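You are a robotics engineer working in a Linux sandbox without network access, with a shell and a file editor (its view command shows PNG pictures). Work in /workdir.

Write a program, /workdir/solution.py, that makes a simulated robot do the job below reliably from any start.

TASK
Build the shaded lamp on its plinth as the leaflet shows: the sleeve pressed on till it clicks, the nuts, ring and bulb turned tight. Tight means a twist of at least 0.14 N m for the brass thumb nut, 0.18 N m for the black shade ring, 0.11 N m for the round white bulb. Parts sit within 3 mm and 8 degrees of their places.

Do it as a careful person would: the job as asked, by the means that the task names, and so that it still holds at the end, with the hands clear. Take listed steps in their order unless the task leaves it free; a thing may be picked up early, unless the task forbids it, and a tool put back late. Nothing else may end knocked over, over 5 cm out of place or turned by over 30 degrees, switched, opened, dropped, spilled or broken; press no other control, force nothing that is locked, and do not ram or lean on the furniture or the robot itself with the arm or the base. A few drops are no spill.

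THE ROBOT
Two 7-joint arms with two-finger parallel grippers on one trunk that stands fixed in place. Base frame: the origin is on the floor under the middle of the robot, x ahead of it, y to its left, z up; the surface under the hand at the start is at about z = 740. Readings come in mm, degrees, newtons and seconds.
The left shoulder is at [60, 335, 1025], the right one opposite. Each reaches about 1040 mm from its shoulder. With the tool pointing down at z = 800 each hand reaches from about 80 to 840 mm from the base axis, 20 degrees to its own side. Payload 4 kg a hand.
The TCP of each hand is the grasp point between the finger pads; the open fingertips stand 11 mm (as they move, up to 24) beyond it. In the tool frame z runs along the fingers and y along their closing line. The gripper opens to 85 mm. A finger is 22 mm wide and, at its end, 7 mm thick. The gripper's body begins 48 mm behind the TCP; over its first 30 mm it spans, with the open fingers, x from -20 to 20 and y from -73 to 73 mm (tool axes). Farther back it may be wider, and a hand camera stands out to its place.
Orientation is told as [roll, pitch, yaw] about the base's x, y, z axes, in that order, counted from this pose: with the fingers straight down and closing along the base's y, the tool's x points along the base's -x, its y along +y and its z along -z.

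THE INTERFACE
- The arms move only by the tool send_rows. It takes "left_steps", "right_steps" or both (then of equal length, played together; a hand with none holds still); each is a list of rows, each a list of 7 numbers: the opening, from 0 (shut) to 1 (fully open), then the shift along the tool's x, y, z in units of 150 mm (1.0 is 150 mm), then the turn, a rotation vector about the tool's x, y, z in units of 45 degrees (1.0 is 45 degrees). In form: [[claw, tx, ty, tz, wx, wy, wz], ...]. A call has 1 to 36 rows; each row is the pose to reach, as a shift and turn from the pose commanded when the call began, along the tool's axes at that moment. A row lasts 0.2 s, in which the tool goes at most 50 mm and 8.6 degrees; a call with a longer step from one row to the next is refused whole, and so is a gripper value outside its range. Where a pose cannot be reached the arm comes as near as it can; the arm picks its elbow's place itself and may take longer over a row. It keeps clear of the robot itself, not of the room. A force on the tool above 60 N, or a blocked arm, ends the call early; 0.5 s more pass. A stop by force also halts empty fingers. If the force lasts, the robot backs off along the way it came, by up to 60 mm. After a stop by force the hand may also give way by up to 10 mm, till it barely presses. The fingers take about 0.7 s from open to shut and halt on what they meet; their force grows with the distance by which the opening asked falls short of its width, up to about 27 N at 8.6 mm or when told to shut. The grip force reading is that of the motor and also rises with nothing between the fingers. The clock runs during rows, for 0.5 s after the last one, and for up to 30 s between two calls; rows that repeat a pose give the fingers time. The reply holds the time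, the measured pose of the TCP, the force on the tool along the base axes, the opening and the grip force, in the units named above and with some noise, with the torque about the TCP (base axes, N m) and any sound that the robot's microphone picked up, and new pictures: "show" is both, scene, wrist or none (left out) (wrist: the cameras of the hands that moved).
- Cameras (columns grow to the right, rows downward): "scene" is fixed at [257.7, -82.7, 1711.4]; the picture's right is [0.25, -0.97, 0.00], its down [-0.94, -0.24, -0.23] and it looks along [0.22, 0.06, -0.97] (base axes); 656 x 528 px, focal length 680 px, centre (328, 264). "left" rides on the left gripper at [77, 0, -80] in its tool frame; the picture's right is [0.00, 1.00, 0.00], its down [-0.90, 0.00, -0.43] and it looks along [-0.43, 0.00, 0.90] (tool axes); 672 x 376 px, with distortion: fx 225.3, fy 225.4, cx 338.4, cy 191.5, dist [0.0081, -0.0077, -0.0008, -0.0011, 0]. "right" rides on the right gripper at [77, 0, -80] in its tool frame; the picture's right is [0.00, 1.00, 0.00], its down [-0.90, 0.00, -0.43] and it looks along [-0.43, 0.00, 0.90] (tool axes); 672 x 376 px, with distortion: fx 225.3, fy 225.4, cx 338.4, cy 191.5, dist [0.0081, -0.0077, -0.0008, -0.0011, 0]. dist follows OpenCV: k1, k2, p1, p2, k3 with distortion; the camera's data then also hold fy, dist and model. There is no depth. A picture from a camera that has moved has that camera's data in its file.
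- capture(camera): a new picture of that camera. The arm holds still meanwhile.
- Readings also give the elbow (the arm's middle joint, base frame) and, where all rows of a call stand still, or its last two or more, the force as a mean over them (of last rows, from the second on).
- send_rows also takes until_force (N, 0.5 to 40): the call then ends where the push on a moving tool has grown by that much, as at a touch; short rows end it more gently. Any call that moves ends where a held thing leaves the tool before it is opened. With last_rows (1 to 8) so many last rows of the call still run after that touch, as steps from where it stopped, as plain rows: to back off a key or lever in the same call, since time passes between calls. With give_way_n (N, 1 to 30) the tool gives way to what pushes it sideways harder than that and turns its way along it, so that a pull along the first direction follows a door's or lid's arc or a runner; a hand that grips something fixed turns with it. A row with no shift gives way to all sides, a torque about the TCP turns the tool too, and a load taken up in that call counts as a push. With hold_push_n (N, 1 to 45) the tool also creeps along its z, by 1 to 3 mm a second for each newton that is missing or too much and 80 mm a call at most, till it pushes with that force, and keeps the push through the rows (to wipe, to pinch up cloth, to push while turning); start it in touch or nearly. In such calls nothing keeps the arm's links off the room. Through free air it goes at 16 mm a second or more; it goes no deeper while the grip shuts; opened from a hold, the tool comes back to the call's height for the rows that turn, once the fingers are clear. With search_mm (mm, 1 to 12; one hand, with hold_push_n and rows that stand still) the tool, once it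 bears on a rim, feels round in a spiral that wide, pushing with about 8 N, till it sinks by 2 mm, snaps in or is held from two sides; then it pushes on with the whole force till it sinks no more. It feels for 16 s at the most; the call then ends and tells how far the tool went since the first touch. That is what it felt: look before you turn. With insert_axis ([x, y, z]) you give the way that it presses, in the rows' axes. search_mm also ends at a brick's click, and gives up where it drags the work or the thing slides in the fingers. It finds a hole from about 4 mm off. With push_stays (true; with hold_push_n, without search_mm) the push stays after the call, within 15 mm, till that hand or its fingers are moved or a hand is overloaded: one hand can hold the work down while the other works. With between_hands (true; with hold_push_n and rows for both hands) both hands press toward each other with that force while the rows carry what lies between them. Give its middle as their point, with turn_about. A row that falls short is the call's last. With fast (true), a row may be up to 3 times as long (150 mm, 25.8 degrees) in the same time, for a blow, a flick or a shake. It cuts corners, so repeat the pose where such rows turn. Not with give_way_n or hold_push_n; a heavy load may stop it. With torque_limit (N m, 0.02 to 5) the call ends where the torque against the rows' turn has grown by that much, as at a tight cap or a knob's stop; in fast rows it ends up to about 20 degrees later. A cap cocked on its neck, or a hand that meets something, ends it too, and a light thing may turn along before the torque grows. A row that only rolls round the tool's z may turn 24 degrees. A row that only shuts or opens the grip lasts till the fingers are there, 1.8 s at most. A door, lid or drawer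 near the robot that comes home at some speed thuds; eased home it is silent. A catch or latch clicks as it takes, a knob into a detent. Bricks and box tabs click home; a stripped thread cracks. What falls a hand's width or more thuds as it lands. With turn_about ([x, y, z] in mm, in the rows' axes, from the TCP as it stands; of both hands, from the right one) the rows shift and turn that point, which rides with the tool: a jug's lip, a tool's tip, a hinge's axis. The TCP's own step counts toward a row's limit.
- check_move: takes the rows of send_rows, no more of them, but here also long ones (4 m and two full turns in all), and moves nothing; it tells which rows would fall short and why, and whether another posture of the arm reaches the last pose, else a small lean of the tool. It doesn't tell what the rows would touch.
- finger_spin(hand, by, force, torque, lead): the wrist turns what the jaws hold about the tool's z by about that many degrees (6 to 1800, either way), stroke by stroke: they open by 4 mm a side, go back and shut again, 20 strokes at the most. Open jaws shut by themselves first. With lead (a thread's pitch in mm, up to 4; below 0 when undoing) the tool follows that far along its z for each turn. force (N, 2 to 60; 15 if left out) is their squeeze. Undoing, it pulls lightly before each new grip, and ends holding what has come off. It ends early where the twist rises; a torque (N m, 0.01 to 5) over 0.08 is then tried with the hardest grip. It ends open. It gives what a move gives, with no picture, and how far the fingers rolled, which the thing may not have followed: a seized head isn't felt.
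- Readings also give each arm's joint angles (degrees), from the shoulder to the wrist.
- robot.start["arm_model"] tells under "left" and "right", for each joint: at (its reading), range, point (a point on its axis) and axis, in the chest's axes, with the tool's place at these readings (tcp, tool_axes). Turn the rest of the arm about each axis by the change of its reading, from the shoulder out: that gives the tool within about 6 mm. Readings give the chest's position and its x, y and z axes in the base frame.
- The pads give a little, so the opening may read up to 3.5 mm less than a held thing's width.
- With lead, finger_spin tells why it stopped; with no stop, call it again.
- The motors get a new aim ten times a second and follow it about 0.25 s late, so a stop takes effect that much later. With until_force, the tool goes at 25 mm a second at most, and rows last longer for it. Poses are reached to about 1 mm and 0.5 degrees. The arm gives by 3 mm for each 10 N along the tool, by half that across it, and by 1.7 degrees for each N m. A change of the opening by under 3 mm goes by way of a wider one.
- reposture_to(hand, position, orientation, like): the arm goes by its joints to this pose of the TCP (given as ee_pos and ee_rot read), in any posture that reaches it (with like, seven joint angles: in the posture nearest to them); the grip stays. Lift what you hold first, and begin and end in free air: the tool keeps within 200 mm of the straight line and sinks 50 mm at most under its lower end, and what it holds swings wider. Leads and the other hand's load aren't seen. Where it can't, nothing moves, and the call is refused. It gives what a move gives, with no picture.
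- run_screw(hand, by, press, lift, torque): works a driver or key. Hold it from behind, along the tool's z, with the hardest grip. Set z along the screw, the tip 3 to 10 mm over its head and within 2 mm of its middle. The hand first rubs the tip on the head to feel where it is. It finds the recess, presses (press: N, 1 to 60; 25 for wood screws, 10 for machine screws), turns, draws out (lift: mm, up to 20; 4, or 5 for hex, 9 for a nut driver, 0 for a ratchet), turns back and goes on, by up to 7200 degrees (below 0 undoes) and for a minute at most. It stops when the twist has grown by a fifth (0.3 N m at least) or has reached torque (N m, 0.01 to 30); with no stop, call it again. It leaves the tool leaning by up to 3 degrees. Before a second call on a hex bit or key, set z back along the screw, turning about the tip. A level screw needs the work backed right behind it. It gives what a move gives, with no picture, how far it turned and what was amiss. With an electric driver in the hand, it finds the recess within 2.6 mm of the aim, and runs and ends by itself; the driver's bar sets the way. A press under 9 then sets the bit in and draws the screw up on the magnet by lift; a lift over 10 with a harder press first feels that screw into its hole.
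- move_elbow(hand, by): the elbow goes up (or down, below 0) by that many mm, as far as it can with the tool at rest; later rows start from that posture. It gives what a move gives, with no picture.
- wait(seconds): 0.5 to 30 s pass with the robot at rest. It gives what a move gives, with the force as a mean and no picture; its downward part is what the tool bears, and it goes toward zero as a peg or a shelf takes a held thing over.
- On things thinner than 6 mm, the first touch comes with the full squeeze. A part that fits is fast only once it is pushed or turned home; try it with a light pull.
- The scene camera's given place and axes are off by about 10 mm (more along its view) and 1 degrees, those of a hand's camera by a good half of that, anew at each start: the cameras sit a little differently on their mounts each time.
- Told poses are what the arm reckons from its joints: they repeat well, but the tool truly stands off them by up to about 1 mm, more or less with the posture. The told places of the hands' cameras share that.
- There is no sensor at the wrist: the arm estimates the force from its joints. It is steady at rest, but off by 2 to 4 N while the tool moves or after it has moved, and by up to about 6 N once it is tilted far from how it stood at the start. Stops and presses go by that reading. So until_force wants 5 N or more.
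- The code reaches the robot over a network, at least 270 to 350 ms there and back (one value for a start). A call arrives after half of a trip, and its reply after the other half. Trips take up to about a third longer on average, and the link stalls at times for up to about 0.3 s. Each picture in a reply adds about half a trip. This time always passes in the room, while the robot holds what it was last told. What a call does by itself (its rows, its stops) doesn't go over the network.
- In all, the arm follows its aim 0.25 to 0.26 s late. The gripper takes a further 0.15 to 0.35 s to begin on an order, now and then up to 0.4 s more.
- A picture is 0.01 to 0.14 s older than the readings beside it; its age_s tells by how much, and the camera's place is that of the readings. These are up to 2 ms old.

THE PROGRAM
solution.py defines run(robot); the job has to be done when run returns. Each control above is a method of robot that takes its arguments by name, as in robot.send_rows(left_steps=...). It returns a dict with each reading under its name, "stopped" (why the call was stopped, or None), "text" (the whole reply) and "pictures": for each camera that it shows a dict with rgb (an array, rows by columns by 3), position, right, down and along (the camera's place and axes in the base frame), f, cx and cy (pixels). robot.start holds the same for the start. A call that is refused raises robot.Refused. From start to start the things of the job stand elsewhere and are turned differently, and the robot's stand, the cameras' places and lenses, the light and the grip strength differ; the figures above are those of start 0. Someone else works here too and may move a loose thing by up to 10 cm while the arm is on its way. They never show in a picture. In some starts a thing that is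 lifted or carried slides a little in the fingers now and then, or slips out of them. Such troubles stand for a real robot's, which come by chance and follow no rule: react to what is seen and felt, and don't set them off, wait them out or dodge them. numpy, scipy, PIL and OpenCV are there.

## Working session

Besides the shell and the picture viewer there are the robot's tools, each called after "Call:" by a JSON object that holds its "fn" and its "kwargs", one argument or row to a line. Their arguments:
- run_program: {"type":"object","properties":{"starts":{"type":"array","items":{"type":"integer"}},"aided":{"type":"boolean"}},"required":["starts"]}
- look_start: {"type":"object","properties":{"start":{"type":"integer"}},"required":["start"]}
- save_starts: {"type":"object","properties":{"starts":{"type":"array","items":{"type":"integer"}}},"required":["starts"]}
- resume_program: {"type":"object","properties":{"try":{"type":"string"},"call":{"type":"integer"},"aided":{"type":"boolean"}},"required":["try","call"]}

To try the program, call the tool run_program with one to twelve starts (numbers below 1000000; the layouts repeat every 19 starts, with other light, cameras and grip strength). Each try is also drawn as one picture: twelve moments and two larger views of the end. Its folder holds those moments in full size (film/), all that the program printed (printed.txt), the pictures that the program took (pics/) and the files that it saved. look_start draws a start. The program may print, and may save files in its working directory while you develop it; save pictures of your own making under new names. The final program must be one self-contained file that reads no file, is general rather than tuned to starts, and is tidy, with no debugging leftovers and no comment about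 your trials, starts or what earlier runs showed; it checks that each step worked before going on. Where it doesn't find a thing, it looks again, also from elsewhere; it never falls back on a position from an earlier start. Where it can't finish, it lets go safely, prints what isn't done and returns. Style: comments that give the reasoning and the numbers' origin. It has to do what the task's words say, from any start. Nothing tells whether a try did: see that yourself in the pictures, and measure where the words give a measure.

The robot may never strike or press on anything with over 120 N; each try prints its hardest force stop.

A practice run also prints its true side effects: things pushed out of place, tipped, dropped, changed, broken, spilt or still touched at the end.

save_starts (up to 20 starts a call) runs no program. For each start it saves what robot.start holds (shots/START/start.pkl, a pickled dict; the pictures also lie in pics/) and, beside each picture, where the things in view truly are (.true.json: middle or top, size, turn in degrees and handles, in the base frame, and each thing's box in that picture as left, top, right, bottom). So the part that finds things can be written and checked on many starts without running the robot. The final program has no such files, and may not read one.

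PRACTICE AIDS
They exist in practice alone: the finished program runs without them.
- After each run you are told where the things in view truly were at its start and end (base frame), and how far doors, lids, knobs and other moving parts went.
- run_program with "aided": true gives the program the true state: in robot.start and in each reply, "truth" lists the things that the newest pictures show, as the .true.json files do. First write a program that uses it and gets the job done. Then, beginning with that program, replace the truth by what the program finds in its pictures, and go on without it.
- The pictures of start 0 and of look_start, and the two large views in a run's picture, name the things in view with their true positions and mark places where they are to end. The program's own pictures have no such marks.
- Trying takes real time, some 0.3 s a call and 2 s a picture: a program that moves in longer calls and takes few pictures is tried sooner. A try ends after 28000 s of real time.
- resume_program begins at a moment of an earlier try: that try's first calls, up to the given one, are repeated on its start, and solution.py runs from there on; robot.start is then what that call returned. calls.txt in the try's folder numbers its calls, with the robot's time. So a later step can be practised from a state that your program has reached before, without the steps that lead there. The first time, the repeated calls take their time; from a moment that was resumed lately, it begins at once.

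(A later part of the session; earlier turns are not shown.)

```bash
cd /workdir && cat dev/src/a_geo.py dev/src/b_shapes.py
```

```text
import itertools
import math
import re
from dataclasses import dataclass
from functools import lru_cache

import cv2
import numpy as np
from scipy.optimize import least_squares
from scipy.spatial.transform import Rotation

# ---------------------------------------------------------------- geometry

UP = np.array([0.0, 0.0, 1.0])
TOOL_DOWN = np.diag([-1.0, 1.0, -1.0])      # the tool's axes at roll = pitch = yaw = 0


def unit(v):
    return v / (np.linalg.norm(v, axis=-1, keepdims=True) + 1e-9)


def turn(axis, degrees):
    return Rotation.from_rotvec(np.asarray(axis, float) * degrees, degrees=True).as_matrix()


def angle(a, b):
    return math.degrees(math.acos(np.clip(unit(a) @ unit(b), -1, 1)))


def swing(a, b):
    """The shortest rotation that takes direction a to direction b."""
    axis = np.cross(a, b)
    if np.linalg.norm(axis) < 1e-6:
        axis = np.cross(a, [0.6, 0.8, 0.0])
    return turn(unit(axis), angle(a, b))


def wrap(degrees):
    return (degrees + 180) % 360 - 180


def evenly(weights, count):
    """So many indices, spread in proportion to the weights."""
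    total = np.cumsum(weights)
    return np.searchsorted(total, (np.arange(count) + 0.5) / count * total[-1])


def tool_axes(roll=0.0, pitch=0.0, yaw=0.0):
    return Rotation.from_euler('xyz', [roll, pitch, yaw], degrees=True).as_matrix() @ TOOL_DOWN


class Pose:
    """A frame: origin p and axes R (as columns). Calling it maps points out of the frame."""

    def __init__(self, p=(0, 0, 0), R=np.eye(3)):
        self.p, self.R = np.array(p, float), np.array(R, float)

    def __call__(self, points):
        return np.asarray(points, float) @ self.R.T + self.p

    def __matmul__(self, other):
        return Pose(self(other.p), self.R @ other.R)

    def inverse(self):
        return Pose(-self.p @ self.R, self.R.T)

    def shifted(self, by):
        return Pose(self.p + by, self.R)

    def spun(self, degrees):
        """Turned about its own z."""
        return Pose(self.p, self.R @ turn(UP, degrees))

    def gap(self, other):
        """How far another pose is from this one: mm and degrees."""
        cos = (np.trace(self.R.T @ other.R) - 1) / 2
        return np.linalg.norm(other.p - self.p), math.degrees(math.acos(np.clip(cos, -1, 1)))

    @property
    def axis(self):
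        return self.R[:, 2]

    @property
    def tilt(self):
        return angle(self.axis, UP)


# ---------------------------------------------------------------- the gripper

def fingertip(width):
    """How far the tips stand beyond the TCP: 11 mm open, 24 mm shut, on a link 56.8 mm long."""
    return math.sqrt(56.8 ** 2 - (width / 2 - 5.46) ** 2) - 32.04


def hand_slabs(width):
    """The hand as convex slabs in the tool frame, those that its camera sees first. Each is an
    outline of (y, z) corners, drawn out from one x to another."""
    gap, tip = width / 2, fingertip(width)
    pad = [(gap, tip), (gap + 7.5, tip), (gap + 12, tip - 16), (gap + 14, tip - 38), (gap, tip - 38)]
    links = [(gap, tip - 38), (gap + 14, tip - 38), (gap + 31, tip - 50),
             (61 + 0.14 * width, -63 - 0.28 * width), (38, -92), (8, -78)]
    slabs = [(-half, half, np.array(corners) * [side, 1]) for half, corners in ((11, pad), (19, links)) for side in (1, -1)]
    for x0, x1, y, z0, z1 in ((-20, 20, 38, -92, -62),          # palm
                              (-42, 42, 42, -150, -85),         # motor
                              (-48, 48, 48, -330, -150),        # wrist
                              (0, 85, 52, -175, -125),          # the wing on the wrist
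                              (20, 100, 20, -110, -68)):        # camera
        slabs.append((x0, x1, np.array([(-y, z0), (y, z0), (y, z1), (-y, z1)])))
    return [np.array([np.c_[np.full(len(corners), x), corners] for x in (x0, x1)]) for x0, x1, corners in slabs]


@lru_cache(64)
def hand_points(width):
    """Points on the two pads, 4 mm apart, and on the rest of the hand, 12 mm apart."""
    points = []
    for k, (low, high) in enumerate(hand_slabs(width)):
        spacing = 4 if k < 2 else 12
        edge = np.vstack([np.linspace(a, b, 2 + int(np.linalg.norm(b - a) / spacing))[1:]
                          for a, b in zip(low, np.roll(low, -1, 0))])
        face = np.vstack([low.mean(0) + (edge[::2] - low.mean(0)) * share for share in (0.33, 0.67)])
        shifts = np.linspace(0, high[0] - low[0], 2 + int((high - low)[0, 0] / spacing))
        points.append(np.vstack([*(edge + shifts[:, None]), face, face + shifts[-1]]))
    return np.vstack(points[:2]), np.vstack(points[2:])


# ---------------------------------------------------------------- shapes

class Piece:
    """A profile of (radius, height) corners swept round an upright axis, or round a core
    rectangle of the given half sizes. Corners marked with a third entry show as edges."""

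    CELL = 0.25     # mm, the grid of the inside test

    def __init__(self, profile, core=(0, 0), at=(0, 0), ball=None):
        self.corners = np.array([c[:2] for c in profile], float)
        self.core, self.at, self.ball = np.array(core, float), np.array([*at, 0.0]), ball
        self.low = self.corners.min(0) - 1
        grid = np.zeros(((self.corners.max(0) + 2 - self.low) / self.CELL).astype(int)[::-1], np.uint8)
        polygon = self.corners.copy()
        polygon[polygon[:, 0] == 0, 0] = -1     # reach over the axis, which the erosion must spare
        cv2.fillPoly(grid, [np.round((polygon - self.low) / self.CELL).astype(np.int32)], 1)
        self.grid = cv2.erode(grid, np.ones((5, 5), np.uint8))
        rings = [self.ring(*c[:2], 2.0) for c in profile if len(c) > 2]
        self.rim = np.vstack([p for p, _ in rings])
        self.rim_way = np.vstack([np.cross(UP, out) for _, out in rings])
        self.rim_weight = np.hstack([np.full(len(p), c[2]) for (p, _), c in
                                     zip(rings, [c for c in profile if len(c) > 2])])
        self.walk = []      # (radius, height, unit step along the profile), every 2 mm
        for a, b in zip(self.corners, np.roll(self.corners, -1, 0)):
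            n = max(1, round(np.linalg.norm(b - a) / 2))
            self.walk += [(*(a + (b - a) * (k + 0.5) / n), *unit(b - a)) for k in range(n) if a[0] or b[0]]
        self.walk = np.array(self.walk)

    def ring(self, radius, height, spacing):
        """Points of one level line, with their outward directions."""
        n = max(3, round(radius * math.pi / 2 / spacing))
        points, outs = [], []
        for k in range(4):
            a = (k + (np.arange(n) + 0.5) / n) * math.pi / 2
            out = np.c_[np.cos(a), np.sin(a)]
            corner = np.sign(out[0]) * self.core
            side = np.round([math.cos((k + 1) * math.pi / 2), math.sin((k + 1) * math.pi / 2)])
            way = np.array([-side[1], side[0]])
            run = np.arange(spacing / 2, 2 * abs(way @ self.core), spacing)[:, None]
            points += [corner + radius * out, corner + radius * side + run * way]
            outs += [out, np.tile(side, (len(run), 1))]
        points, outs = np.vstack(points), np.vstack(outs)
        return np.c_[points, np.full(len(points), height)] + self.at, np.c_[outs, np.zeros(len(outs))]

    def skin(self, spacing):
        rings = [self.ring(r, h, spacing)[0] for r, h, _, _ in self.walk[::max(1, round(spacing / 2))]]
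        x, y = np.meshgrid(*[np.arange(-half, half, spacing) for half in self.core])
        return np.vstack(rings + [np.c_[x.ravel(), y.ravel(), np.full(x.size, self.corners[:, 1].max())] + self.at])

    def inside(self, points):
        q = points - self.at
        r = np.hypot(np.maximum(abs(q[..., 0]) - self.core[0], 0), np.maximum(abs(q[..., 1]) - self.core[1], 0))
        column = ((r - self.low[0]) / self.CELL + 0.5).astype(int).clip(0, self.grid.shape[1] - 1)
        row = ((q[..., 2] - self.low[1]) / self.CELL + 0.5).astype(int).clip(0, self.grid.shape[0] - 1)
        return self.grid[row, column] > 0

    def outline(self, eye):
        """Rows of (point, direction, weight) on the edges, and on the limbs as seen from eye."""
        rows = [np.c_[self.rim, self.rim_way, self.rim_weight]]
        if not self.core.any():
            e = eye - self.at
            r, h, dr, dh = self.walk.T
            # Where the line of sight grazes a cone: its normal (dh, -dr) is square to that line.
            cos = (dh * r + dr * (e[2] - h)) / (dh * math.hypot(e[0], e[1]) + 1e-9)
            on = (abs(cos) < 0.95) & (dh > 0.3)
            if self.ball:
                on &= h < self.ball[2]
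            for sign in (1, -1):
                a = math.atan2(e[1], e[0]) + sign * np.arccos(cos[on])
                out = np.c_[np.cos(a), np.sin(a), np.zeros(len(a))]
                rows.append(np.c_[out * r[on, None] + np.outer(h[on], UP) + self.at,
                                  out * dr[on, None] + np.outer(dh[on], UP), np.ones(len(a))])
        if self.ball:
            radius, height, neck = self.ball
            sight = eye - height * UP
            lift = radius / np.linalg.norm(sight)
            a = np.linspace(0, 2 * math.pi, round(math.pi * radius), endpoint=False)
            out = np.c_[np.cos(a), np.sin(a), 0 * a] @ swing(UP, sight).T
            points = height * UP + radius * (lift * unit(sight) + math.sqrt(1 - lift ** 2) * out)
            rows.append(np.c_[points, np.cross(unit(sight), out), np.ones(len(a))][points[:, 2] > neck])
        return np.vstack(rows)


class Shape:
    """A thing made of pieces. Its origin is the middle of its underside."""

    def __init__(self, *pieces):
        self.pieces = pieces
        self.round = not any(p.core.any() for p in pieces)
        self.height = max(p.corners[:, 1].max() for p in pieces)
        self.middle = (pieces[0].ball[1] if pieces[0].ball else self.height / 2) * UP
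        self.radius = max(p.corners[:, 0].max() + p.core.max() for p in pieces)
        self.skin = np.vstack([p.skin(2.5 if self.radius < 65 else 5) for p in pieces])
        self.rims = np.vstack([p.ring(r, h, 6)[0] for p in pieces for r, h in p.corners])
        self.size = np.linalg.norm(self.rims - self.middle, axis=1).max()
        self.sketches = None

    def in_sight(self, points, eye):
        reach = np.arange(1.0, min(2 * self.size + 20, 90), 1.5)
        path = points[:, None] + unit(eye - points)[:, None] * reach[:, None]
        return ~np.any([p.inside(path).any(1) for p in self.pieces], 0)

    def outline(self, eye):
        rows = np.vstack([p.outline(eye) for p in self.pieces])
        return rows[self.in_sight(rows[:, :3], eye)]

    def sketch(self, degrees):
        """Outline rows, and 24 points on the thing followed by 24 just beside it, as seen from
        +x so many degrees off the axis. They are tabled, so that many poses are tried at once."""
        if self.sketches is None:
            lines, dots = [], []
            for a in range(0, 181, 4) if self.round else [0]:
                axes = turn([0, 1, 0], a)
                eye = self.middle + 200 * axes[:, 2]
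                rows, skin = self.outline(eye), self.skin[self.in_sight(self.skin, eye)]
                if self.pieces[0].ball and a < 150:     # a bulb's cap is of another colour
                    skin = skin[skin[:, 2] > 25]
                lines.append(rows[evenly(rows[:, 6], 48)])
                hull = cv2.convexHull(np.float32((self.skin - self.middle) @ axes[:, :2]))[:, 0]
                sides = np.roll(hull, -1, 0) - hull
                border = (hull + sides * np.linspace(0, 0.9, 10)[:, None, None]).swapaxes(0, 1).reshape(-1, 2)
                border = border[evenly(np.repeat(np.linalg.norm(sides, axis=1), 10), 24)]
                dots.append(np.r_[skin[evenly(np.ones(len(skin)), 24)],
                                  self.middle + (border + 4 * unit(border)) @ axes[:, :2].T])
            self.sketches = np.float32(lines), np.float32(dots)
        row = np.minimum(np.round(degrees / 4).astype(int), len(self.sketches[0]) - 1)
        return self.sketches[0][row], self.sketches[1][row]


# The kit, in mm, as measured in the hand cameras' pictures. A corner's third entry says how
# much its edge counts: faint and crowded edges less, small sharp holes more.
TABLE = 740         # as the task states it
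TRIES = 8           # of each step
STUD = 45           # from the plinth's middle, along its length
PLINTH_BACK = 50    # its middle from the board's, towards the leaflet
BULB_BLOCK = (-67, -215, 0)     # a wooden block with a hole, in the board's frame
PLINTH = Shape(Piece([(0, 0), (8, 0), (8, 19, 1), (5, 22, 0.5), (0, 22)], core=(62, 42)),
               *[Piece([(0, 22), (2.4, 22), (2.4, 35, 1), (0, 35)], at=(x, 0)) for x in (-STUD, STUD)])
BOARD = Shape(Piece([(0, 0), (8, 0), (8, 12, 1), (3.4, 12, 1), (0, 12)], core=(117, 260)))
HOLDER = Shape(Piece([(0, 0), (11.8, 0.5, 0.7), (12, 5.8, 1), (0, 6)], core=(46, 10)),
               Piece([(15, 6, 0.7), (19.1, 5.8, 0.5), (19.5, 14, 0.5), (14.9, 14, 1)]),
               *[Piece([(2.9, 0), (4, 0), (4, 6), (2.9, 6, 3)], at=(x, 0)) for x in (-STUD, STUD)])
NUT = Shape(Piece([(2.5, 0, 2), (6.1, 0, 1), (6.1, 3.6, 0.5), (10.8, 3.6, 1), (10.9, 11.7, 1), (2.5, 12, 2)]))
INSERT = Shape(Piece([(0, 0), (13.9, 0, 1), (14, 15.8, 1), (11.7, 16.6, 0.7), (8.4, 16.6, 1), (3.9, 16.6),
                      (3.9, 17.4, 1), (0, 18)]))
SLEEVE = Shape(Piece([(14.5, 0.4, 0.5), (19.5, 0, 1), (19.5, 13.5), (24.9, 13.5, 1), (25, 16.8, 1), (19.5, 17),
                      (19.5, 39.7, 1), (14.6, 39.8, 1)]))
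SHADE = Shape(Piece([(20.8, 0), (36.5, 0), (60, 19.8), (58.8, 20.9, 1), (36, 1.2), (20.8, 1.1, 2)]))
RING = Shape(Piece([(20.4, 0.5, 1), (27.6, 0.2, 1), (27.6, 12.7, 1), (20.4, 12.8, 1)]))
BULB = Shape(Piece([(0, 0), (5, 0), (12.9, 5.5, 1), (13.1, 24.5, 1), (14, 30), (17, 40), (20.4, 46.5), (22.5, 56),
                    (19.5, 67.2), (11.2, 75.5), (0, 78.5)], ball=(22.5, 56, 44)))


@dataclass
class Thread:
    pitch: float
    turns: float            # from its start to its seat
    tight: float            # N m, as the task asks
    light: float            # N, the grip that runs it down
    firm: float             # N, a grip that slips at about twice the twist asked (friction 0.6)

    @property
    def length(self):
        return self.pitch * self.turns


@dataclass(eq=False)
class Part:
    name: str
    shape: Shape
    colour: str
    seat: tuple             # its origin when it is home, in the plinth's frame
    entry: float            # how far above that it first meets what it goes on
    grip: tuple             # height of the grasp on its axis, width there, how far the tips pass it
    thread: Thread = None
    pose: Pose = None       # None while it is not known
    placed: bool = False    # it has been put on the lamp
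    left: float = 0         # of its thread, reckoned from the turns made since
    tight: bool = False
    home: bool = False      # it was seen to be on its seat
    tried: tuple = ()       # the tool's poses and openings at which it has been grasped or missed
    lost_at: Pose = None    # where it was last known to be
    cleared: tuple = ()     # the parts that were moved to get at it


def kit():
    """The parts in the leaflet's order."""
    return [Part('holder', HOLDER, 'white', (0, 0, 22), 13, (4, 44, 2.5)),
            *[Part('thumb nut', NUT, 'brass', (x, 0, 28), 7, (8, 21.8, 3.5), Thread(0.8, 6, 0.14, 10, 19)) for x in (-STUD, STUD)],
            Part('insert', INSERT, 'beige', (0, 0, 28), 8, (14, 28, 4)),
            Part('sleeve', SLEEVE, 'black', (0, 0, 36), 10, (31, 39, 8)),
            Part('shade', SHADE, 'white', (0, 0, 53.5), 22.5, (16.2, 3, 6.6)),
            Part('shade ring', RING, 'black', (0, 0, 54.6), 21.4, (9, 55.4, 3), Thread(2.6, 3, 0.18, 4.5, 10)),
            Part('bulb', BULB, 'white', (0, 0, 46.6), 29.4, (56, 44.4, 12), Thread(3.6, 2.5, 0.11, 2.3, 9.5))]
```

```bash
cd /workdir && cat dev/src/e_arm.py
```

```text
# ---------------------------------------------------------------- the arms

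class Trouble(Exception):
    """A step went amiss; another try may mend it."""


class Blocked(Trouble):
    """A part can't be seen or reached, which may be due to another one."""


class Link:
    """The robot's controls, with its latest readings."""

    def __init__(self, robot):
        self.robot, self.reading = robot, dict(robot.start)
        self.clicked = False    # the sleeve's catch was heard to take, and not to let go since

    def __call__(self, control, **arguments):
        try:
            reply = getattr(self.robot, control)(**arguments)
        except self.robot.Refused as refusal:
            raise Trouble(f'{control} was refused: {refusal}')
        self.reading.update(reply)
        for line in reply['text'].splitlines():
            if line.startswith('heard'):
                for sound in re.findall('snap|pop', line):
                    self.clicked = sound == 'snap'
        return reply


class Arm:
    UPPER, FORE, HAND = 421, 314, 310   # shoulder to elbow to wrist to TCP, from the arm's model

    def __init__(self, link, side):
        self.link, self.side, self.out = link, side, 1 if side == 'left' else -1
        self.shoulder = np.array([60, 335 * self.out, 1025])
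        self.rest = Pose([380, 440 * self.out, 1060], tool_axes(yaw=70 * self.out))    # above the leaflets
        self.aim, self.opening = self.pose, 85      # what it was last told
        self.strength = 27                          # of its full grip, till that has been read
        self.mount, self.mat = np.zeros(6), None    # of its camera
        self.held, self.in_hand = None, None        # a part, and its pose in the tool frame

    @property
    def pose(self):
        return Pose(self.link.reading[self.side + '_ee_pos'], tool_axes(*self.link.reading[self.side + '_ee_rot']))

    @property
    def width(self):
        return self.link.reading[self.side + '_grip_width']

    @property
    def grip_force(self):
        return self.link.reading[self.side + '_finger_force']

    def twist(self):
        """The torque against a forward roll of the upright tool, as a mean at rest."""
        return self.link('wait', seconds=0.5)[self.side + '_torque'][2]

    @property
    def wound(self):
        """The last joint's reading, signed so that it rises as the tool rolls forward."""
        return self.out * self.link.reading[self.side + '_joint angles'][6]

    @property
    def flipped(self):
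        """The wrist has passed through straight, and now bends the other way, near its stops."""
        return self.link.reading[self.side + '_joint angles'][5] < 0

    def posture(self, pose=None):
        """The last joint's angle (+-175 at most; it falls as the tool rolls forward), the wrist's
        bend (117 at most), how much of that is backward, against the elbow's, and the wrist's
        distance from the shoulder (245 to 735 mm). For a pose yet to be reached, the elbow is
        reckoned up and 25 degrees outward, as the arm carries it."""
        elbow = self.link.reading[self.side + '_elbow'] - self.shoulder if pose is None else None
        pose = pose or self.pose
        wrist = pose(-self.HAND * UP) - self.shoulder
        reach = np.linalg.norm(wrist)
        if elbow is None:
            line = wrist / reach
            up = unit(UP - line * line[2])
            along = (self.UPPER ** 2 - self.FORE ** 2 + reach ** 2) / (2 * reach)
            across = math.sqrt(max(self.UPPER ** 2 - along ** 2, 0))
            elbow = along * line + across * (0.91 * up + 0.42 * self.out * np.cross(up, line))
        forearm = (wrist - elbow) @ pose.R
        backward = angle(pose.axis, np.cross(np.cross(elbow, wrist), wrist - elbow)) - 90
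        return math.degrees(math.atan2(forearm[1], forearm[0])), angle(forearm, UP), backward, reach

    def strain(self, pose):
        """0 for a pose that is easy to take, more near the joints' ends, infinite beyond them.
        Bent backward, the wrist may flip on the way."""
        roll, bend, backward, reach = self.posture(pose)
        over = np.array([abs(roll) - 115, bend - 97, 40 - bend, (reach - 680) / 1.5, (305 - reach) / 1.5])
        return np.maximum(over, 0).sum() + 2 * max(backward - 5, 0) if over.max() < 33 else math.inf

    def route(self, start, end, step=40):
        """Poses along the straight line, a row apart. The tool rolls the way round that keeps
        its last joint off the stops."""
        lean = Rotation.from_matrix(swing(start.axis, end.axis)).as_rotvec(degrees=True)
        rest = (turn(lean, 1) @ start.R).T @ end.R
        roll = math.degrees(math.atan2(rest[1, 0], rest[0, 0]))
        here = start.gap(self.pose)
        by_joint = self.posture(None if here[1] < 3 and here[0] < 150 else start)[0] - self.posture(end)[0]
        if abs(by_joint - roll) > 200 and abs(roll) > 20:
            roll = by_joint + wrap(roll - by_joint)
        count = math.ceil(max(np.linalg.norm(end.p - start.p) / step, math.hypot(roll, *lean) / 8, 1))
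        return [Pose(start.p + (end.p - start.p) * k, turn(lean, k) @ start.R).spun(roll * k)
                for k in np.arange(1, count + 1) / count]

    def row(self, step):
        return [self.opening / 85, *map(float, step.p / 150),
                *map(float, Rotation.from_matrix(step.R).as_rotvec(degrees=True) / 45)]

    def reaches(self, poses):
        into = self.aim.inverse()
        rows = [self.row(into @ pose) for pose in poses[::-1][::math.ceil(len(poses) / 36)][::-1]]
        try:
            return 'fall short' not in self.link('check_move', **{self.side + '_steps': rows})['text']
        except Trouble:
            return False

    def send(self, rows, harmless='asked', **options):
        """Plays the rows, and returns whether one of the harmless stops ended them."""
        reply = self.link('send_rows', **{self.side + '_steps': rows}, **options)
        stopped, last = reply['stopped'] or '', Pose(np.multiply(rows[-1][1:4], 150), turn(rows[-1][4:], 45))
        # Rows count from the pose last told. The joints stick and slip by half a mm about that,
        # and give under a load, so it is reckoned on from the rows, as the robot does.
        if "row's line" in stopped and 'until_force' in options:
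            self.aim = self.aim @ Pose(unit(last.p) * (unit(last.p) @ self.aim.inverse()(self.pose.p)))
        else:
            self.aim = self.pose if stopped or 'out of reach' in reply['text'] else self.aim @ last
        if stopped and not re.search(harmless, stopped):
            raise Trouble(stopped)
        return bool(stopped)

    def trim(self):
        """After a move through the air: draws the reckoning a little towards the reading."""
        off = self.aim.inverse() @ self.pose
        self.aim = self.aim @ Pose(0.3 * off.p, turn(Rotation.from_matrix(off.R).as_rotvec(degrees=True), 0.3))

    def follow(self, poses, **options):
        """Goes through the poses, in calls of at most 36 rows and under half a turn."""
        while poses:
            here = self.aim
            count = next((k for k, pose in enumerate(poses[:36]) if here.gap(pose)[1] > 165), min(len(poses), 36))
            if self.send([self.row(here.inverse() @ pose) for pose in poses[:count]], **options):
                return True
            far, turned = self.aim.gap(poses[count - 1])
            if far > 5 or turned > 4:
                raise Trouble(f'the {self.side} arm fell short')
            if not options and here.gap(self.aim)[0] > 20:
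                self.trim()
            poses = poses[count:]
        return False

    def move(self, goal, step=25):
        far, turned = self.aim.gap(goal)
        if far > 0.3 or turned > 0.3:
            self.follow(self.route(self.aim, goal, step))

    def feel(self, goal, force=7, step=2):
        """Goes slowly towards the goal and returns whether it met something. A stop acts 0.25 s
        late, which at 2 mm a row adds about 8 N."""
        return self.follow(self.route(self.aim, goal, step), until_force=force)

    def grip(self, opening):
        opening = float(np.clip(opening, 0, 85))
        if opening != self.opening:
            self.opening = opening
            self.send([self.row(Pose())], 'left the tool')
        if not opening:
            self.strength = max(self.grip_force, 15)

    def squeeze(self, width, force):
        """The fingers' force grows evenly, to their full strength at 8.6 mm; friction takes 1.3 N.
        They would strike a firm grip at speed, so they stop first at the least step short of it."""
        opening = width - 8.6 * (force + 1.3) / self.strength
        for _ in range(3):
            if force > 6:
                self.grip(opening + 3.1)
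            self.grip(opening)
            if self.grip_force < force + 10 or force > 15:
                return
            self.grip(width + 7)    # now and then the gripper shuts with its full force instead
        raise Trouble('the gripper will not close lightly')

    def roll(self, degrees, pitch=0.0, rate=12, **options):
        """Turns the tool about its z, following a thread of that pitch, and returns how far it got.
        Above 14 degrees a row the last joint can't keep up, and the whole arm swings to help it."""
        start, count = self.aim, math.ceil(abs(degrees) / rate)
        self.send([[self.opening / 85, 0, 0, float(pitch * part / 360 / 150), 0, 0, float(part / 45)]
                   for part in degrees * np.arange(1, count + 1) / count], 'asked|left the tool', **options)
        x, y, _ = start.R.T @ self.aim.R[:, 0]
        return degrees / 2 + wrap(math.degrees(math.atan2(y, x)) - degrees / 2)

    def rewind(self):
        """Rolls back for a full stroke. The last joint, of +-175 degrees, takes 0.9 of a roll."""
        if self.wound > -120:
            self.roll((-135 - self.wound) / 0.9)

    def unwind(self, x=400):
        """Takes a plain posture high over the bench, whatever way the joints were wound."""
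        self.link('reposture_to', hand=self.side, position=[x, 260 * self.out, 1060],
                  orientation=[0, 8, 25 * self.out], like=[-10, 25, -30, 85, 10, 75, 125])
        self.aim = self.pose

    def view(self, picture=None):
        """A new picture, or a given one, with what the hand and its load hide marked."""
        picture = picture or self.link('capture', camera=self.side)['pictures'][self.side]
        # The camera's told place and the TCP's can disagree by half a mm. The TCP is what counts,
        # and the camera's stated place on the hand is, in its own axes, 35 up and 105.4 back.
        place = self.pose.p - 35 * np.array(picture['down']) - 105.4 * np.array(picture['along'])
        view = View(dict(picture, position=place), self.mount)
        view.mat = self.mat
        for slab in hand_slabs(self.width)[:5]:
            view.block(self.pose(slab.reshape(-1, 3)))
        return view
```

```bash
cd /workdir && sed -n 1,360p dev/src/f_job.py
```

```text
# ---------------------------------------------------------------- choosing a grasp

def grasps(part, leaning):
    """Ways to hold a part, as (cost, grasp, hold): the tool's poses in the part's frame as the
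    fingers close, and once they have lifted it. They close along the part's y. Leaning about
    that line, or holding the part off its middle, makes room."""
    height, width, beyond = part.grip

    def tool(point, axes, short=0):
        return Pose(point + (beyond - short - fingertip(width)) * axes[:, 2], axes)

    if part.shape is SHADE:
        # Too wide for the jaws, it is pinched by its wall, which leans by 47 degrees. Where there
        # is no room for so flat a hand, a steeper one tips the shade as it lifts it.
        return [(4 * (47 - lean), *[tool([54, 0, height], tool_axes(a, 0, 90)).spun(flip) for a in (lean, 47)])
                for lean in (47, 40, 33) for flip in (0, 180)]
    ways = []
    for lean, aside, short in itertools.product(range(-170, 181, 10) if leaning else [0],
                                                (0, 15, -15, 30, -30) if part.shape is HOLDER else (0, 4, -4, 8, -8), (0, 2)):
        axes = tool_axes(pitch=lean)
        grasp = tool((height * UP if abs(lean) < 110 else part.shape.middle) + aside * axes[:, 0], axes, short)
        ways.append((0.3 * abs(lean) + (2 if part.shape.round else 1) * abs(aside) + 10 * short, grasp, grasp))
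    return sorted(ways, key=lambda way: way[0])


@dataclass
class Plan:
    arm: Arm
    grasp: Pose
    hold: Pose
    width: float    # the most that the part measures between the pads
    opening: float
    start: Pose     # the part as it lies, and where it goes, each spun to suit the arm
    goal: Pose
    final: bool     # it goes onto the lamp, rather than onto the mat for a better hold


class Job:
    def __init__(self, robot):
        self.link = Link(robot)
        self.arms = [Arm(self.link, side) for side in ('left', 'right')]
        self.arm = self.arms[0]     # the one at work; the other keeps out of the way
        self.parts = kit()
        self.plinth = Part('plinth', PLINTH, 'wood', (0, 0, 0), 0, None, home=True)
        self.bench = None

    def things(self, but=None):
        """All that is known to lie on the bench."""
        return [t for t in [self.plinth] + self.parts if t.pose is not None and t not in (but, self.arm.held)]

    def lamp(self):
        return [t for t in self.things() if t.home]

    def base_of(self, part):
        """The part that this one is centred by."""
        shape = PLINTH if part.shape in (HOLDER, NUT) else HOLDER if part.shape in (INSERT, SLEEVE) else SLEEVE
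        return next(t for t in self.lamp() if t.shape is shape)

    def seat(self, part):
        base = self.base_of(part)
        return base.pose @ Pose(np.subtract(part.seat, base.seat))

    # ------------------------------------------------------------ getting about

    def use(self, arm):
        for other in self.arms:
            if other is not arm and other.pose.gap(other.rest)[0] > 30:
                self.arm = other
                self.park()
        self.arm = arm
        if arm and arm.flipped:
            self.straighten()

    def straighten(self):
        """Lifts the empty hand well clear, and takes a plain posture."""
        arm = self.arm
        arm.send([arm.row(arm.aim.inverse() @ pose)
                  for pose in arm.route(arm.aim, arm.aim.shifted(max(1000 - arm.aim.p[2], 1) * UP), 25)])
        arm.unwind()

    def park(self):
        try:
            self.travel(self.arm.rest)
        except Trouble:
            self.straighten()
            self.travel(self.arm.rest)

    def headroom(self):
        """A function that tells how far the hand and its load would be above everything."""
        arm, above = self.arm, self.bench.relief(self.things(), 8)
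        points = np.vstack([*hand_points(round(arm.width)), *([arm.in_hand(arm.held.shape.rims)] if arm.held else [])])
        return lambda pose: above(pose(points)).min()

    def travel(self, goal):
        """Goes straight to the goal, rising over what is in the way from a row before it to a
        row behind it. A load is carried as low as is clear, so that it can't fall far."""
        arm, room = self.arm, self.headroom()
        step, clear = (20, 12 + arm.held.grip[2]) if arm.held else (35, 15)
        line = [arm.aim] + arm.route(arm.aim, goal, step)
        z, rows = np.array([pose.p[2] for pose in line]), np.arange(len(line))
        apart = abs(rows[:, None] - rows)
        least = (z + clear - [room(pose) for pose in line] - step * np.maximum(apart - 1, 0)).max(1)
        heights = np.maximum(least, np.clip(z[[0, -1]] - step * apart[:, [0, -1]], z.min(), None).max(1) if arm.held else z)
        path = [pose.shifted(rise * UP) for pose, rise in zip(line, heights - z)]
        up, down = (bool(rise > 0.5) for rise in (heights - z)[[0, -1]])
        # A corner's pose is given twice, or the arm, which lags, would cut it.
        arm.follow((arm.route(line[0], path[0], step) + path[:1]) * up + path[1:]
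                   + (path[-1:] + arm.route(path[-1], goal, step)) * down)

    # ------------------------------------------------------------ looking

    def look(self, pose, aim):
        """Three pictures of the aim: from 65 mm to either side of the tool's pose, and from there."""
        arm, room, views = self.arm, self.headroom(), []
        side = 65 * unit(np.cross(UP, aim - pose([77, 0, -80])))
        side *= 1 if side @ (arm.pose.p - pose.p) > 0 else -1
        back = self.bench.board.R[:, 0]
        for shift in (side, -side, 0 * side):
            if arm.held:    # not over the gap behind the plinth, where a hand could not follow it
                shift = shift - max(shift @ back - 10, 0) * back
            place = pose.shifted(shift)
            if arm.strain(place) == math.inf:
                place = pose.shifted(0.4 * shift + 25 * UP)
            try:
                self.travel(place.shifted(max(16 - room(place), 0) * UP))
            except Trouble as trouble:
                if 'fell short' not in str(trouble) or not np.any(shift):
                    raise
            views.append(arm.view())
            if arm.held and np.any(shift):
                views[-1].block((arm.pose @ arm.in_hand)(arm.held.shape.rims))
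        return views

    def look_round(self, arm, askew=0):
        """Pictures of the arm's half of the bench from all sides. The fingers pass over the
        tallest part, the standing bulb."""
        self.use(arm)
        arm.grip(85)
        board, views = self.bench.board, []
        for u, v, yaw, pitch, roll, distance in ((0, 60, 20, 5, 0, 330), (50, 0, 20, 0, 18, 240), (70, 180, 20, -8, 0, 250),
                                                 (-90, 190, 40, 8, 0, 230), (0, 220, 95, 0, 0, 250),
                                                 (-90, 170, 160, -5, 0, 260), (-80, 20, 190, -5, 10, 260)):
            aim, places = board([u, v * arm.out, BOARD.height]), []
            for more_yaw, more_pitch, farther in itertools.product((0, 25, -25, 50), (0, 12, -12), (0, 50, 100)):
                R = board.R @ tool_axes(roll * arm.out, pitch + more_pitch, (yaw + askew + more_yaw) * arm.out)
                place = Pose(aim - R @ ([77, 0, -80] + (distance + farther) * np.array([-0.27, 0, 0.96])), R)
                cost = arm.strain(place) + 0.4 * abs(more_yaw) + abs(more_pitch) + 0.3 * farther
                if cost < math.inf and place.p[2] > board.p[2] + 130:
                    places.append((cost, place))
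            if places:
                try:
                    self.travel(min(places, key=lambda p: p[0])[1])
                except Trouble as trouble:
                    if 'fell short' not in str(trouble):
                        raise
                views.append(arm.view())
        return views

    def survey(self):
        """Finds the board, calibrates both hand cameras on it, and finds the plinth and the parts."""
        views = {arm: [arm.view(self.link.reading['pictures'][arm.side])] for arm in self.arms}
        for x in (400, 520, 300):
            for arm in self.arms:
                arm.unwind(x)
                views[arm].append(arm.view())
                arm.mat = mat_colour(views[arm])
                for view in views[arm]:
                    view.mat, view.maps = arm.mat, {}
            board = find_board(sum(views.values(), []), TABLE)
            if board:
                break
        else:
            raise Trouble('the work board is not to be seen')
        self.bench, spots = Bench(board), []
        for arm in self.arms:
            views[arm] = views[arm][-1:]
            for askew in (0, 30):
                views[arm] += self.look_round(arm, askew)
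                calibration = calibrate(views[arm])
                if calibration:
                    arm.mount = calibration[0]
                    spots.append(calibration[1])
                    break
            else:
                raise Trouble(f'the {arm.side} camera shows too little to calibrate it')
        every = sum(views.values(), [])
        board = find_board(every, TABLE) or board
        for way in board.R.T[:2]:
            board = best_fit(BOARD, board, np.outer((0, 4.5, -4.5), way), every, (5, 5, 3), (0.01, 0.01, 2))[0]

        # Calibration leaves a camera's place along the tool unsure by 2 mm, so both cameras are
        # made to agree on the board's height: the table's stated one, if they bear that out.
        heights = [fit(BOARD, board, views[arm], (2, 2, 3), (0.01, 0.01, 0.3), 2.5)[0].p[2] for arm in self.arms]
        board.p[2] = TABLE if abs(np.mean(heights) - TABLE) < 3.5 else np.mean(heights)
        mat = board(sheet_of_points(np.arange(-110, 110, 6), np.arange(-255, 255, 6), BOARD.height))
        for arm, height in zip(self.arms, heights):
            arm.mount[:3] += (height - board.p[2]) * np.array([0, -0.43, 0.9])
            shown = [(view, *view.project(mat)) for view in views[arm]]
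            arm.mat = np.median(np.vstack([lookup(v.rgb, uv)[v.sees(uv, d) & (d < 380)] for v, uv, d in shown]), 0)
            for view in views[arm]:
                view.remount(arm.mount)
                view.mat, view.maps = arm.mat, {}
        board = fit(BOARD, board, every, (2, 2, 0.01), (0.01, 0.01, 0.5), 2)[0]
        self.bench = Bench(board, np.vstack(spots), every)
        self.plinth.pose, share, _ = fit(PLINTH, board @ Pose([PLINTH_BACK, 0, BOARD.height], turn(UP, 90)),
                                         every, (1.5, 1.5, 0.3), (0.01, 0.01, 1), 2)
        if share < 0.25:
            raise Trouble('the plinth is not in its blocks')
        self.find_missing(every)
        if any(part.pose is None for part in self.parts):
            self.find_missing(every + sum((self.look_round(arm, 45) for arm in self.arms[::-1]), []))

    def places(self, round_about=None, radius=0):
        """Points within some radius, or over the lamp's end of the table, up to the next board."""
        board = self.bench.board
        u, v, _ = (35, 0, 0) if round_about is None else board.inverse()(round_about)
        far_u, far_v = (205, 288) if round_about is None else (radius, radius)
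        return board(sheet_of_points(np.arange(u - far_u, u + far_u, 3), np.arange(v - far_v, v + far_v, 3), 0))

    def find_missing(self, views):
        """The big parts go first, so that a small one is not taken for a feature of theirs."""
        for part in sorted(self.parts, key=lambda p: -p.shape.size):
            if part.pose is None:
                part.pose = locate(part, views, self.bench, self.things(), self.places())

    def find(self, part, views):
        """Looks for a loose part as far round its last place as it may have been moved, then all
        over the bench."""
        was, part.pose, part.lost_at = part.pose, None, part.pose or part.lost_at
        if was:
            part.pose = locate(part, views, self.bench, self.things(), self.places(was(part.shape.middle), 130), was)
            if part.pose:
                return
        views = list(views)
        for askew, arm in itertools.product((0, 45), sorted(self.arms, key=lambda a: a is not self.arm)):
            views += self.look_round(arm, askew)
            self.find_missing(views)
            if part.pose:
                return
        raise Blocked(f'the {part.name} is not to be seen')

    def keep_track(self, views, but):
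        """Follows any other loose part that should show in these pictures and has been moved."""
        for part in self.things(but):
            middle = part.pose(part.shape.middle)
            shown = [v for v in views if v.sees(*v.project(middle)) and np.linalg.norm(v.pose.p - middle) < 300]
            if not part.home and len(shown) > 1 and likeness(part, middle[None], part.pose.R[None], shown)[0][0] < 0.3:
                part.pose = locate(part, views, self.bench, self.things(part), self.places(middle, 130)) or part.pose

    def find_lamp(self, part, views, covers=()):
        """Measures anew, with the hand as it is now held, the part that this one is centred by."""
        base, lamp = self.base_of(part), self.lamp()
        covers = [t for t in lamp if t not in (base, part)] + list(covers)
        pose, share, amount = fit(base.shape, base.pose, views, (1.5, 1.5, 1), (0.01, 0.01, 0.01 if base.shape.round else 0.7), 3, covers)
        if share > 0.2:
            x, y, _ = base.pose.R.T @ pose.R[:, 0]      # it stays level, and its height is known
            moved = Pose([*pose.p[:2], 0], turn(UP, math.degrees(math.atan2(y, x)))) @ Pose(base.pose.p * [-1, -1, 0])
            for thing in lamp:
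                thing.pose = moved @ thing.pose

    def see_held(self, view):
        """Measures how the part sits in the fingers. One picture can't tell near from far, but the
        pads fix it sideways and it can only have slid downward. Only the pinched shade is free
        to lie off in any way."""
        arm, part = self.arm, self.arm.held
        expected, tries = arm.pose @ arm.in_hand, []
        shift, twist = ((3, 3, 3), (6, 6, 6)) if part.shape is SHADE else ((0.15, 0.7, 4), (0.5, 4, 0.3))
        for slid in [0 * UP, -8 * UP, *(4 * np.vstack([np.eye(3), -np.eye(3)]) if part.shape is SHADE else [-4 * UP])]:
            pose, share, _ = fit(part.shape, expected.shifted(slid), [view], shift, twist, 4, axes=arm.pose.R)
            tries.append((share - 0.01 * np.linalg.norm(slid), pose))
        share, pose = max(tries, key=lambda t: t[0])
        if share > 0.25:
            if part.shape is not SHADE and angle(pose.axis, expected.axis) < 4:
                pose = fit(part.shape, Pose(pose(part.shape.middle) - expected.R @ part.shape.middle, expected.R),
                           [view], shift, (0.01,) * 3, 2, axes=arm.pose.R)[0]
            arm.in_hand = arm.pose.inverse() @ pose

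    # ------------------------------------------------------------ planning

    def free_spots(self, part):
        """A few new places on the mat with room round them, near the plinth, which both arms reach."""
        points = self.bench.board(sheet_of_points(np.arange(-135, 136, 5), np.arange(-280, 281, 5), BOARD.height))
        flat = abs(self.bench.relief(self.things(), 0)(points)) < 0.5
        room = 5 * cv2.distanceTransform(np.uint8(flat), cv2.DIST_L2, 5) - part.shape.radius * (1 if part.shape.round else 0.6)
        merit = np.minimum(room, 35) - 0.08 * np.linalg.norm(points - self.plinth.pose.p, axis=2)
        spots = []
        for _ in range(3):
            spots.append(points[np.unravel_index(merit.argmax(), merit.shape)])
            merit[np.linalg.norm(points - spots[-1], axis=2) < 50] = -1e3
        return spots

    def goals(self, part, final):
        """Where a part may be put next, as (cost, pose)."""
        spins = range(0, 360, 15 if final else 30) if part.shape.round else (0, 180)
        if final:
            return [(0, self.seat(part).spun(spin)) for spin in spins]
        # Let go within 15 degrees of upright, all but the bulb settle so. One that is upside down can't
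        # be turned over in one go: it is laid on its side first, or at least moved to where it can be.
        tilts = [(0, 0)]
        if part.shape.round:
            tilts += ([(15, 15)] * (part.shape is not BULB) + [(60, 90), (70, 100)] * (part.pose.tilt > 115)
                      + [(200, 90), (250, 180)] * (part.pose.tilt > 45))
        goals = []
        for (rank, spot), (cost, tilt), spin in itertools.product(enumerate(self.free_spots(part)), tilts, spins):
            for sign in (1, -1) if tilt else (1,):
                R = self.plinth.pose.spun(spin).R @ turn([0, 1, 0], sign * tilt)
                middle = spot - ((part.shape.rims - part.shape.middle) @ R[2]).min() * UP
                goals.append((cost + 4 * rank, Pose(middle - R @ part.shape.middle, R)))
        return goals

    def options(self, part, final, margin):
        """Plans to take the part to a goal, cheapest first. The pads keep that margin from other things."""
        tight, wide = (self.bench.relief(self.things(part), margin + more) for more in (0, 5.5))

        def weigh(arm, tool, opening):
            """The cost of having the open hand there, and how much higher it would have to be."""
            lean = angle(tool.axis, -UP)
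            cost = arm.strain(tool) + 0.3 * lean if lean < 62 else math.inf
            if cost == math.inf:
                return cost, 0
            pads, body = hand_points(round(opening))
            pads = tool(np.vstack([pads, hand_points(round(width))[0], pads - 30 * UP]))
            body = tool(np.vstack([body, body - 30 * UP]) if lean > 10 else body)
            gap = min(tight(pads).min() - 1, wide(body).min() - 3)
            return cost + 15 * (wide(pads).min() < min(gap, 0)), max(-gap, 0)

        goals, options = self.goals(part, final), []
        starts = [part.pose.spun(spin) for spin in (range(0, 360, 15) if part.shape.round else (0, 180))]
        for (own, grasp, hold), arm in itertools.product(grasps(part, not final or part.shape is BULB), self.arms):
            if len(options) > 12 and own > options[12][0] - 10:
                break
            # Leaning pads may come to lie on the sleeve's flange.
            width = 2 * SLEEVE.radius if part.shape is SLEEVE and angle(grasp.axis, -UP) > 25 else part.grip[1]
            openings = [(0, 10 + grasp.gap(hold)[1] / 4)] if part.shape is SHADE else [(0, width + 18), (12, width + 8)]
            picks = []
            for start, (extra, opening) in itertools.product(starts, openings):
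                cost, low = weigh(arm, start @ grasp, opening)
                if cost < math.inf and low < 2.5:
                    # What has been tried on it where it still lies has failed.
                    cost += sum(max(45 - max(pose.gap(start @ grasp)) - abs(other - opening), 0) for pose, other in part.tried)
                    picks.append((cost + extra + 25 * low + 0.06 * arm.pose.gap(start @ grasp)[1], start, opening))
            picks = sorted(picks, key=lambda p: p[0])[:3]
            puts = []
            for extra, goal in goals if picks else ():
                cost, low = weigh(arm, goal @ hold, width + 8)
                if cost < math.inf and low < (2.5 if final else 7) + (part.thread.length if final and part.thread else 0):
                    turned = abs(arm.posture(goal @ hold)[0] - arm.posture(picks[0][1] @ grasp)[0])
                    puts.append((cost + extra + 8 * low + 0.03 * turned, goal if final else goal.shifted(low * UP)))
            for (a, start, opening), (b, goal) in itertools.product(picks, sorted(puts, key=lambda p: p[0])[:2]):
                options.append((own + a + b + 10 * (arm is not self.arm), Plan(arm, grasp, hold, width, opening, start, goal, final)))
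            options.sort(key=lambda o: o[0])
        return [plan for _, plan in options]

    def plan(self, part, wanted):
        """Straight onto the lamp if it can be; else onto the mat first; at a pinch brushing past
        its neighbours. A tilted nut always goes by the mat, as it must sit true in the fingers."""
        direct = wanted and not (part.shape is NUT and part.pose.tilt > 12)
        for margin, final in itertools.product((1.5, -2), (True, False) if direct else (False,)):
```

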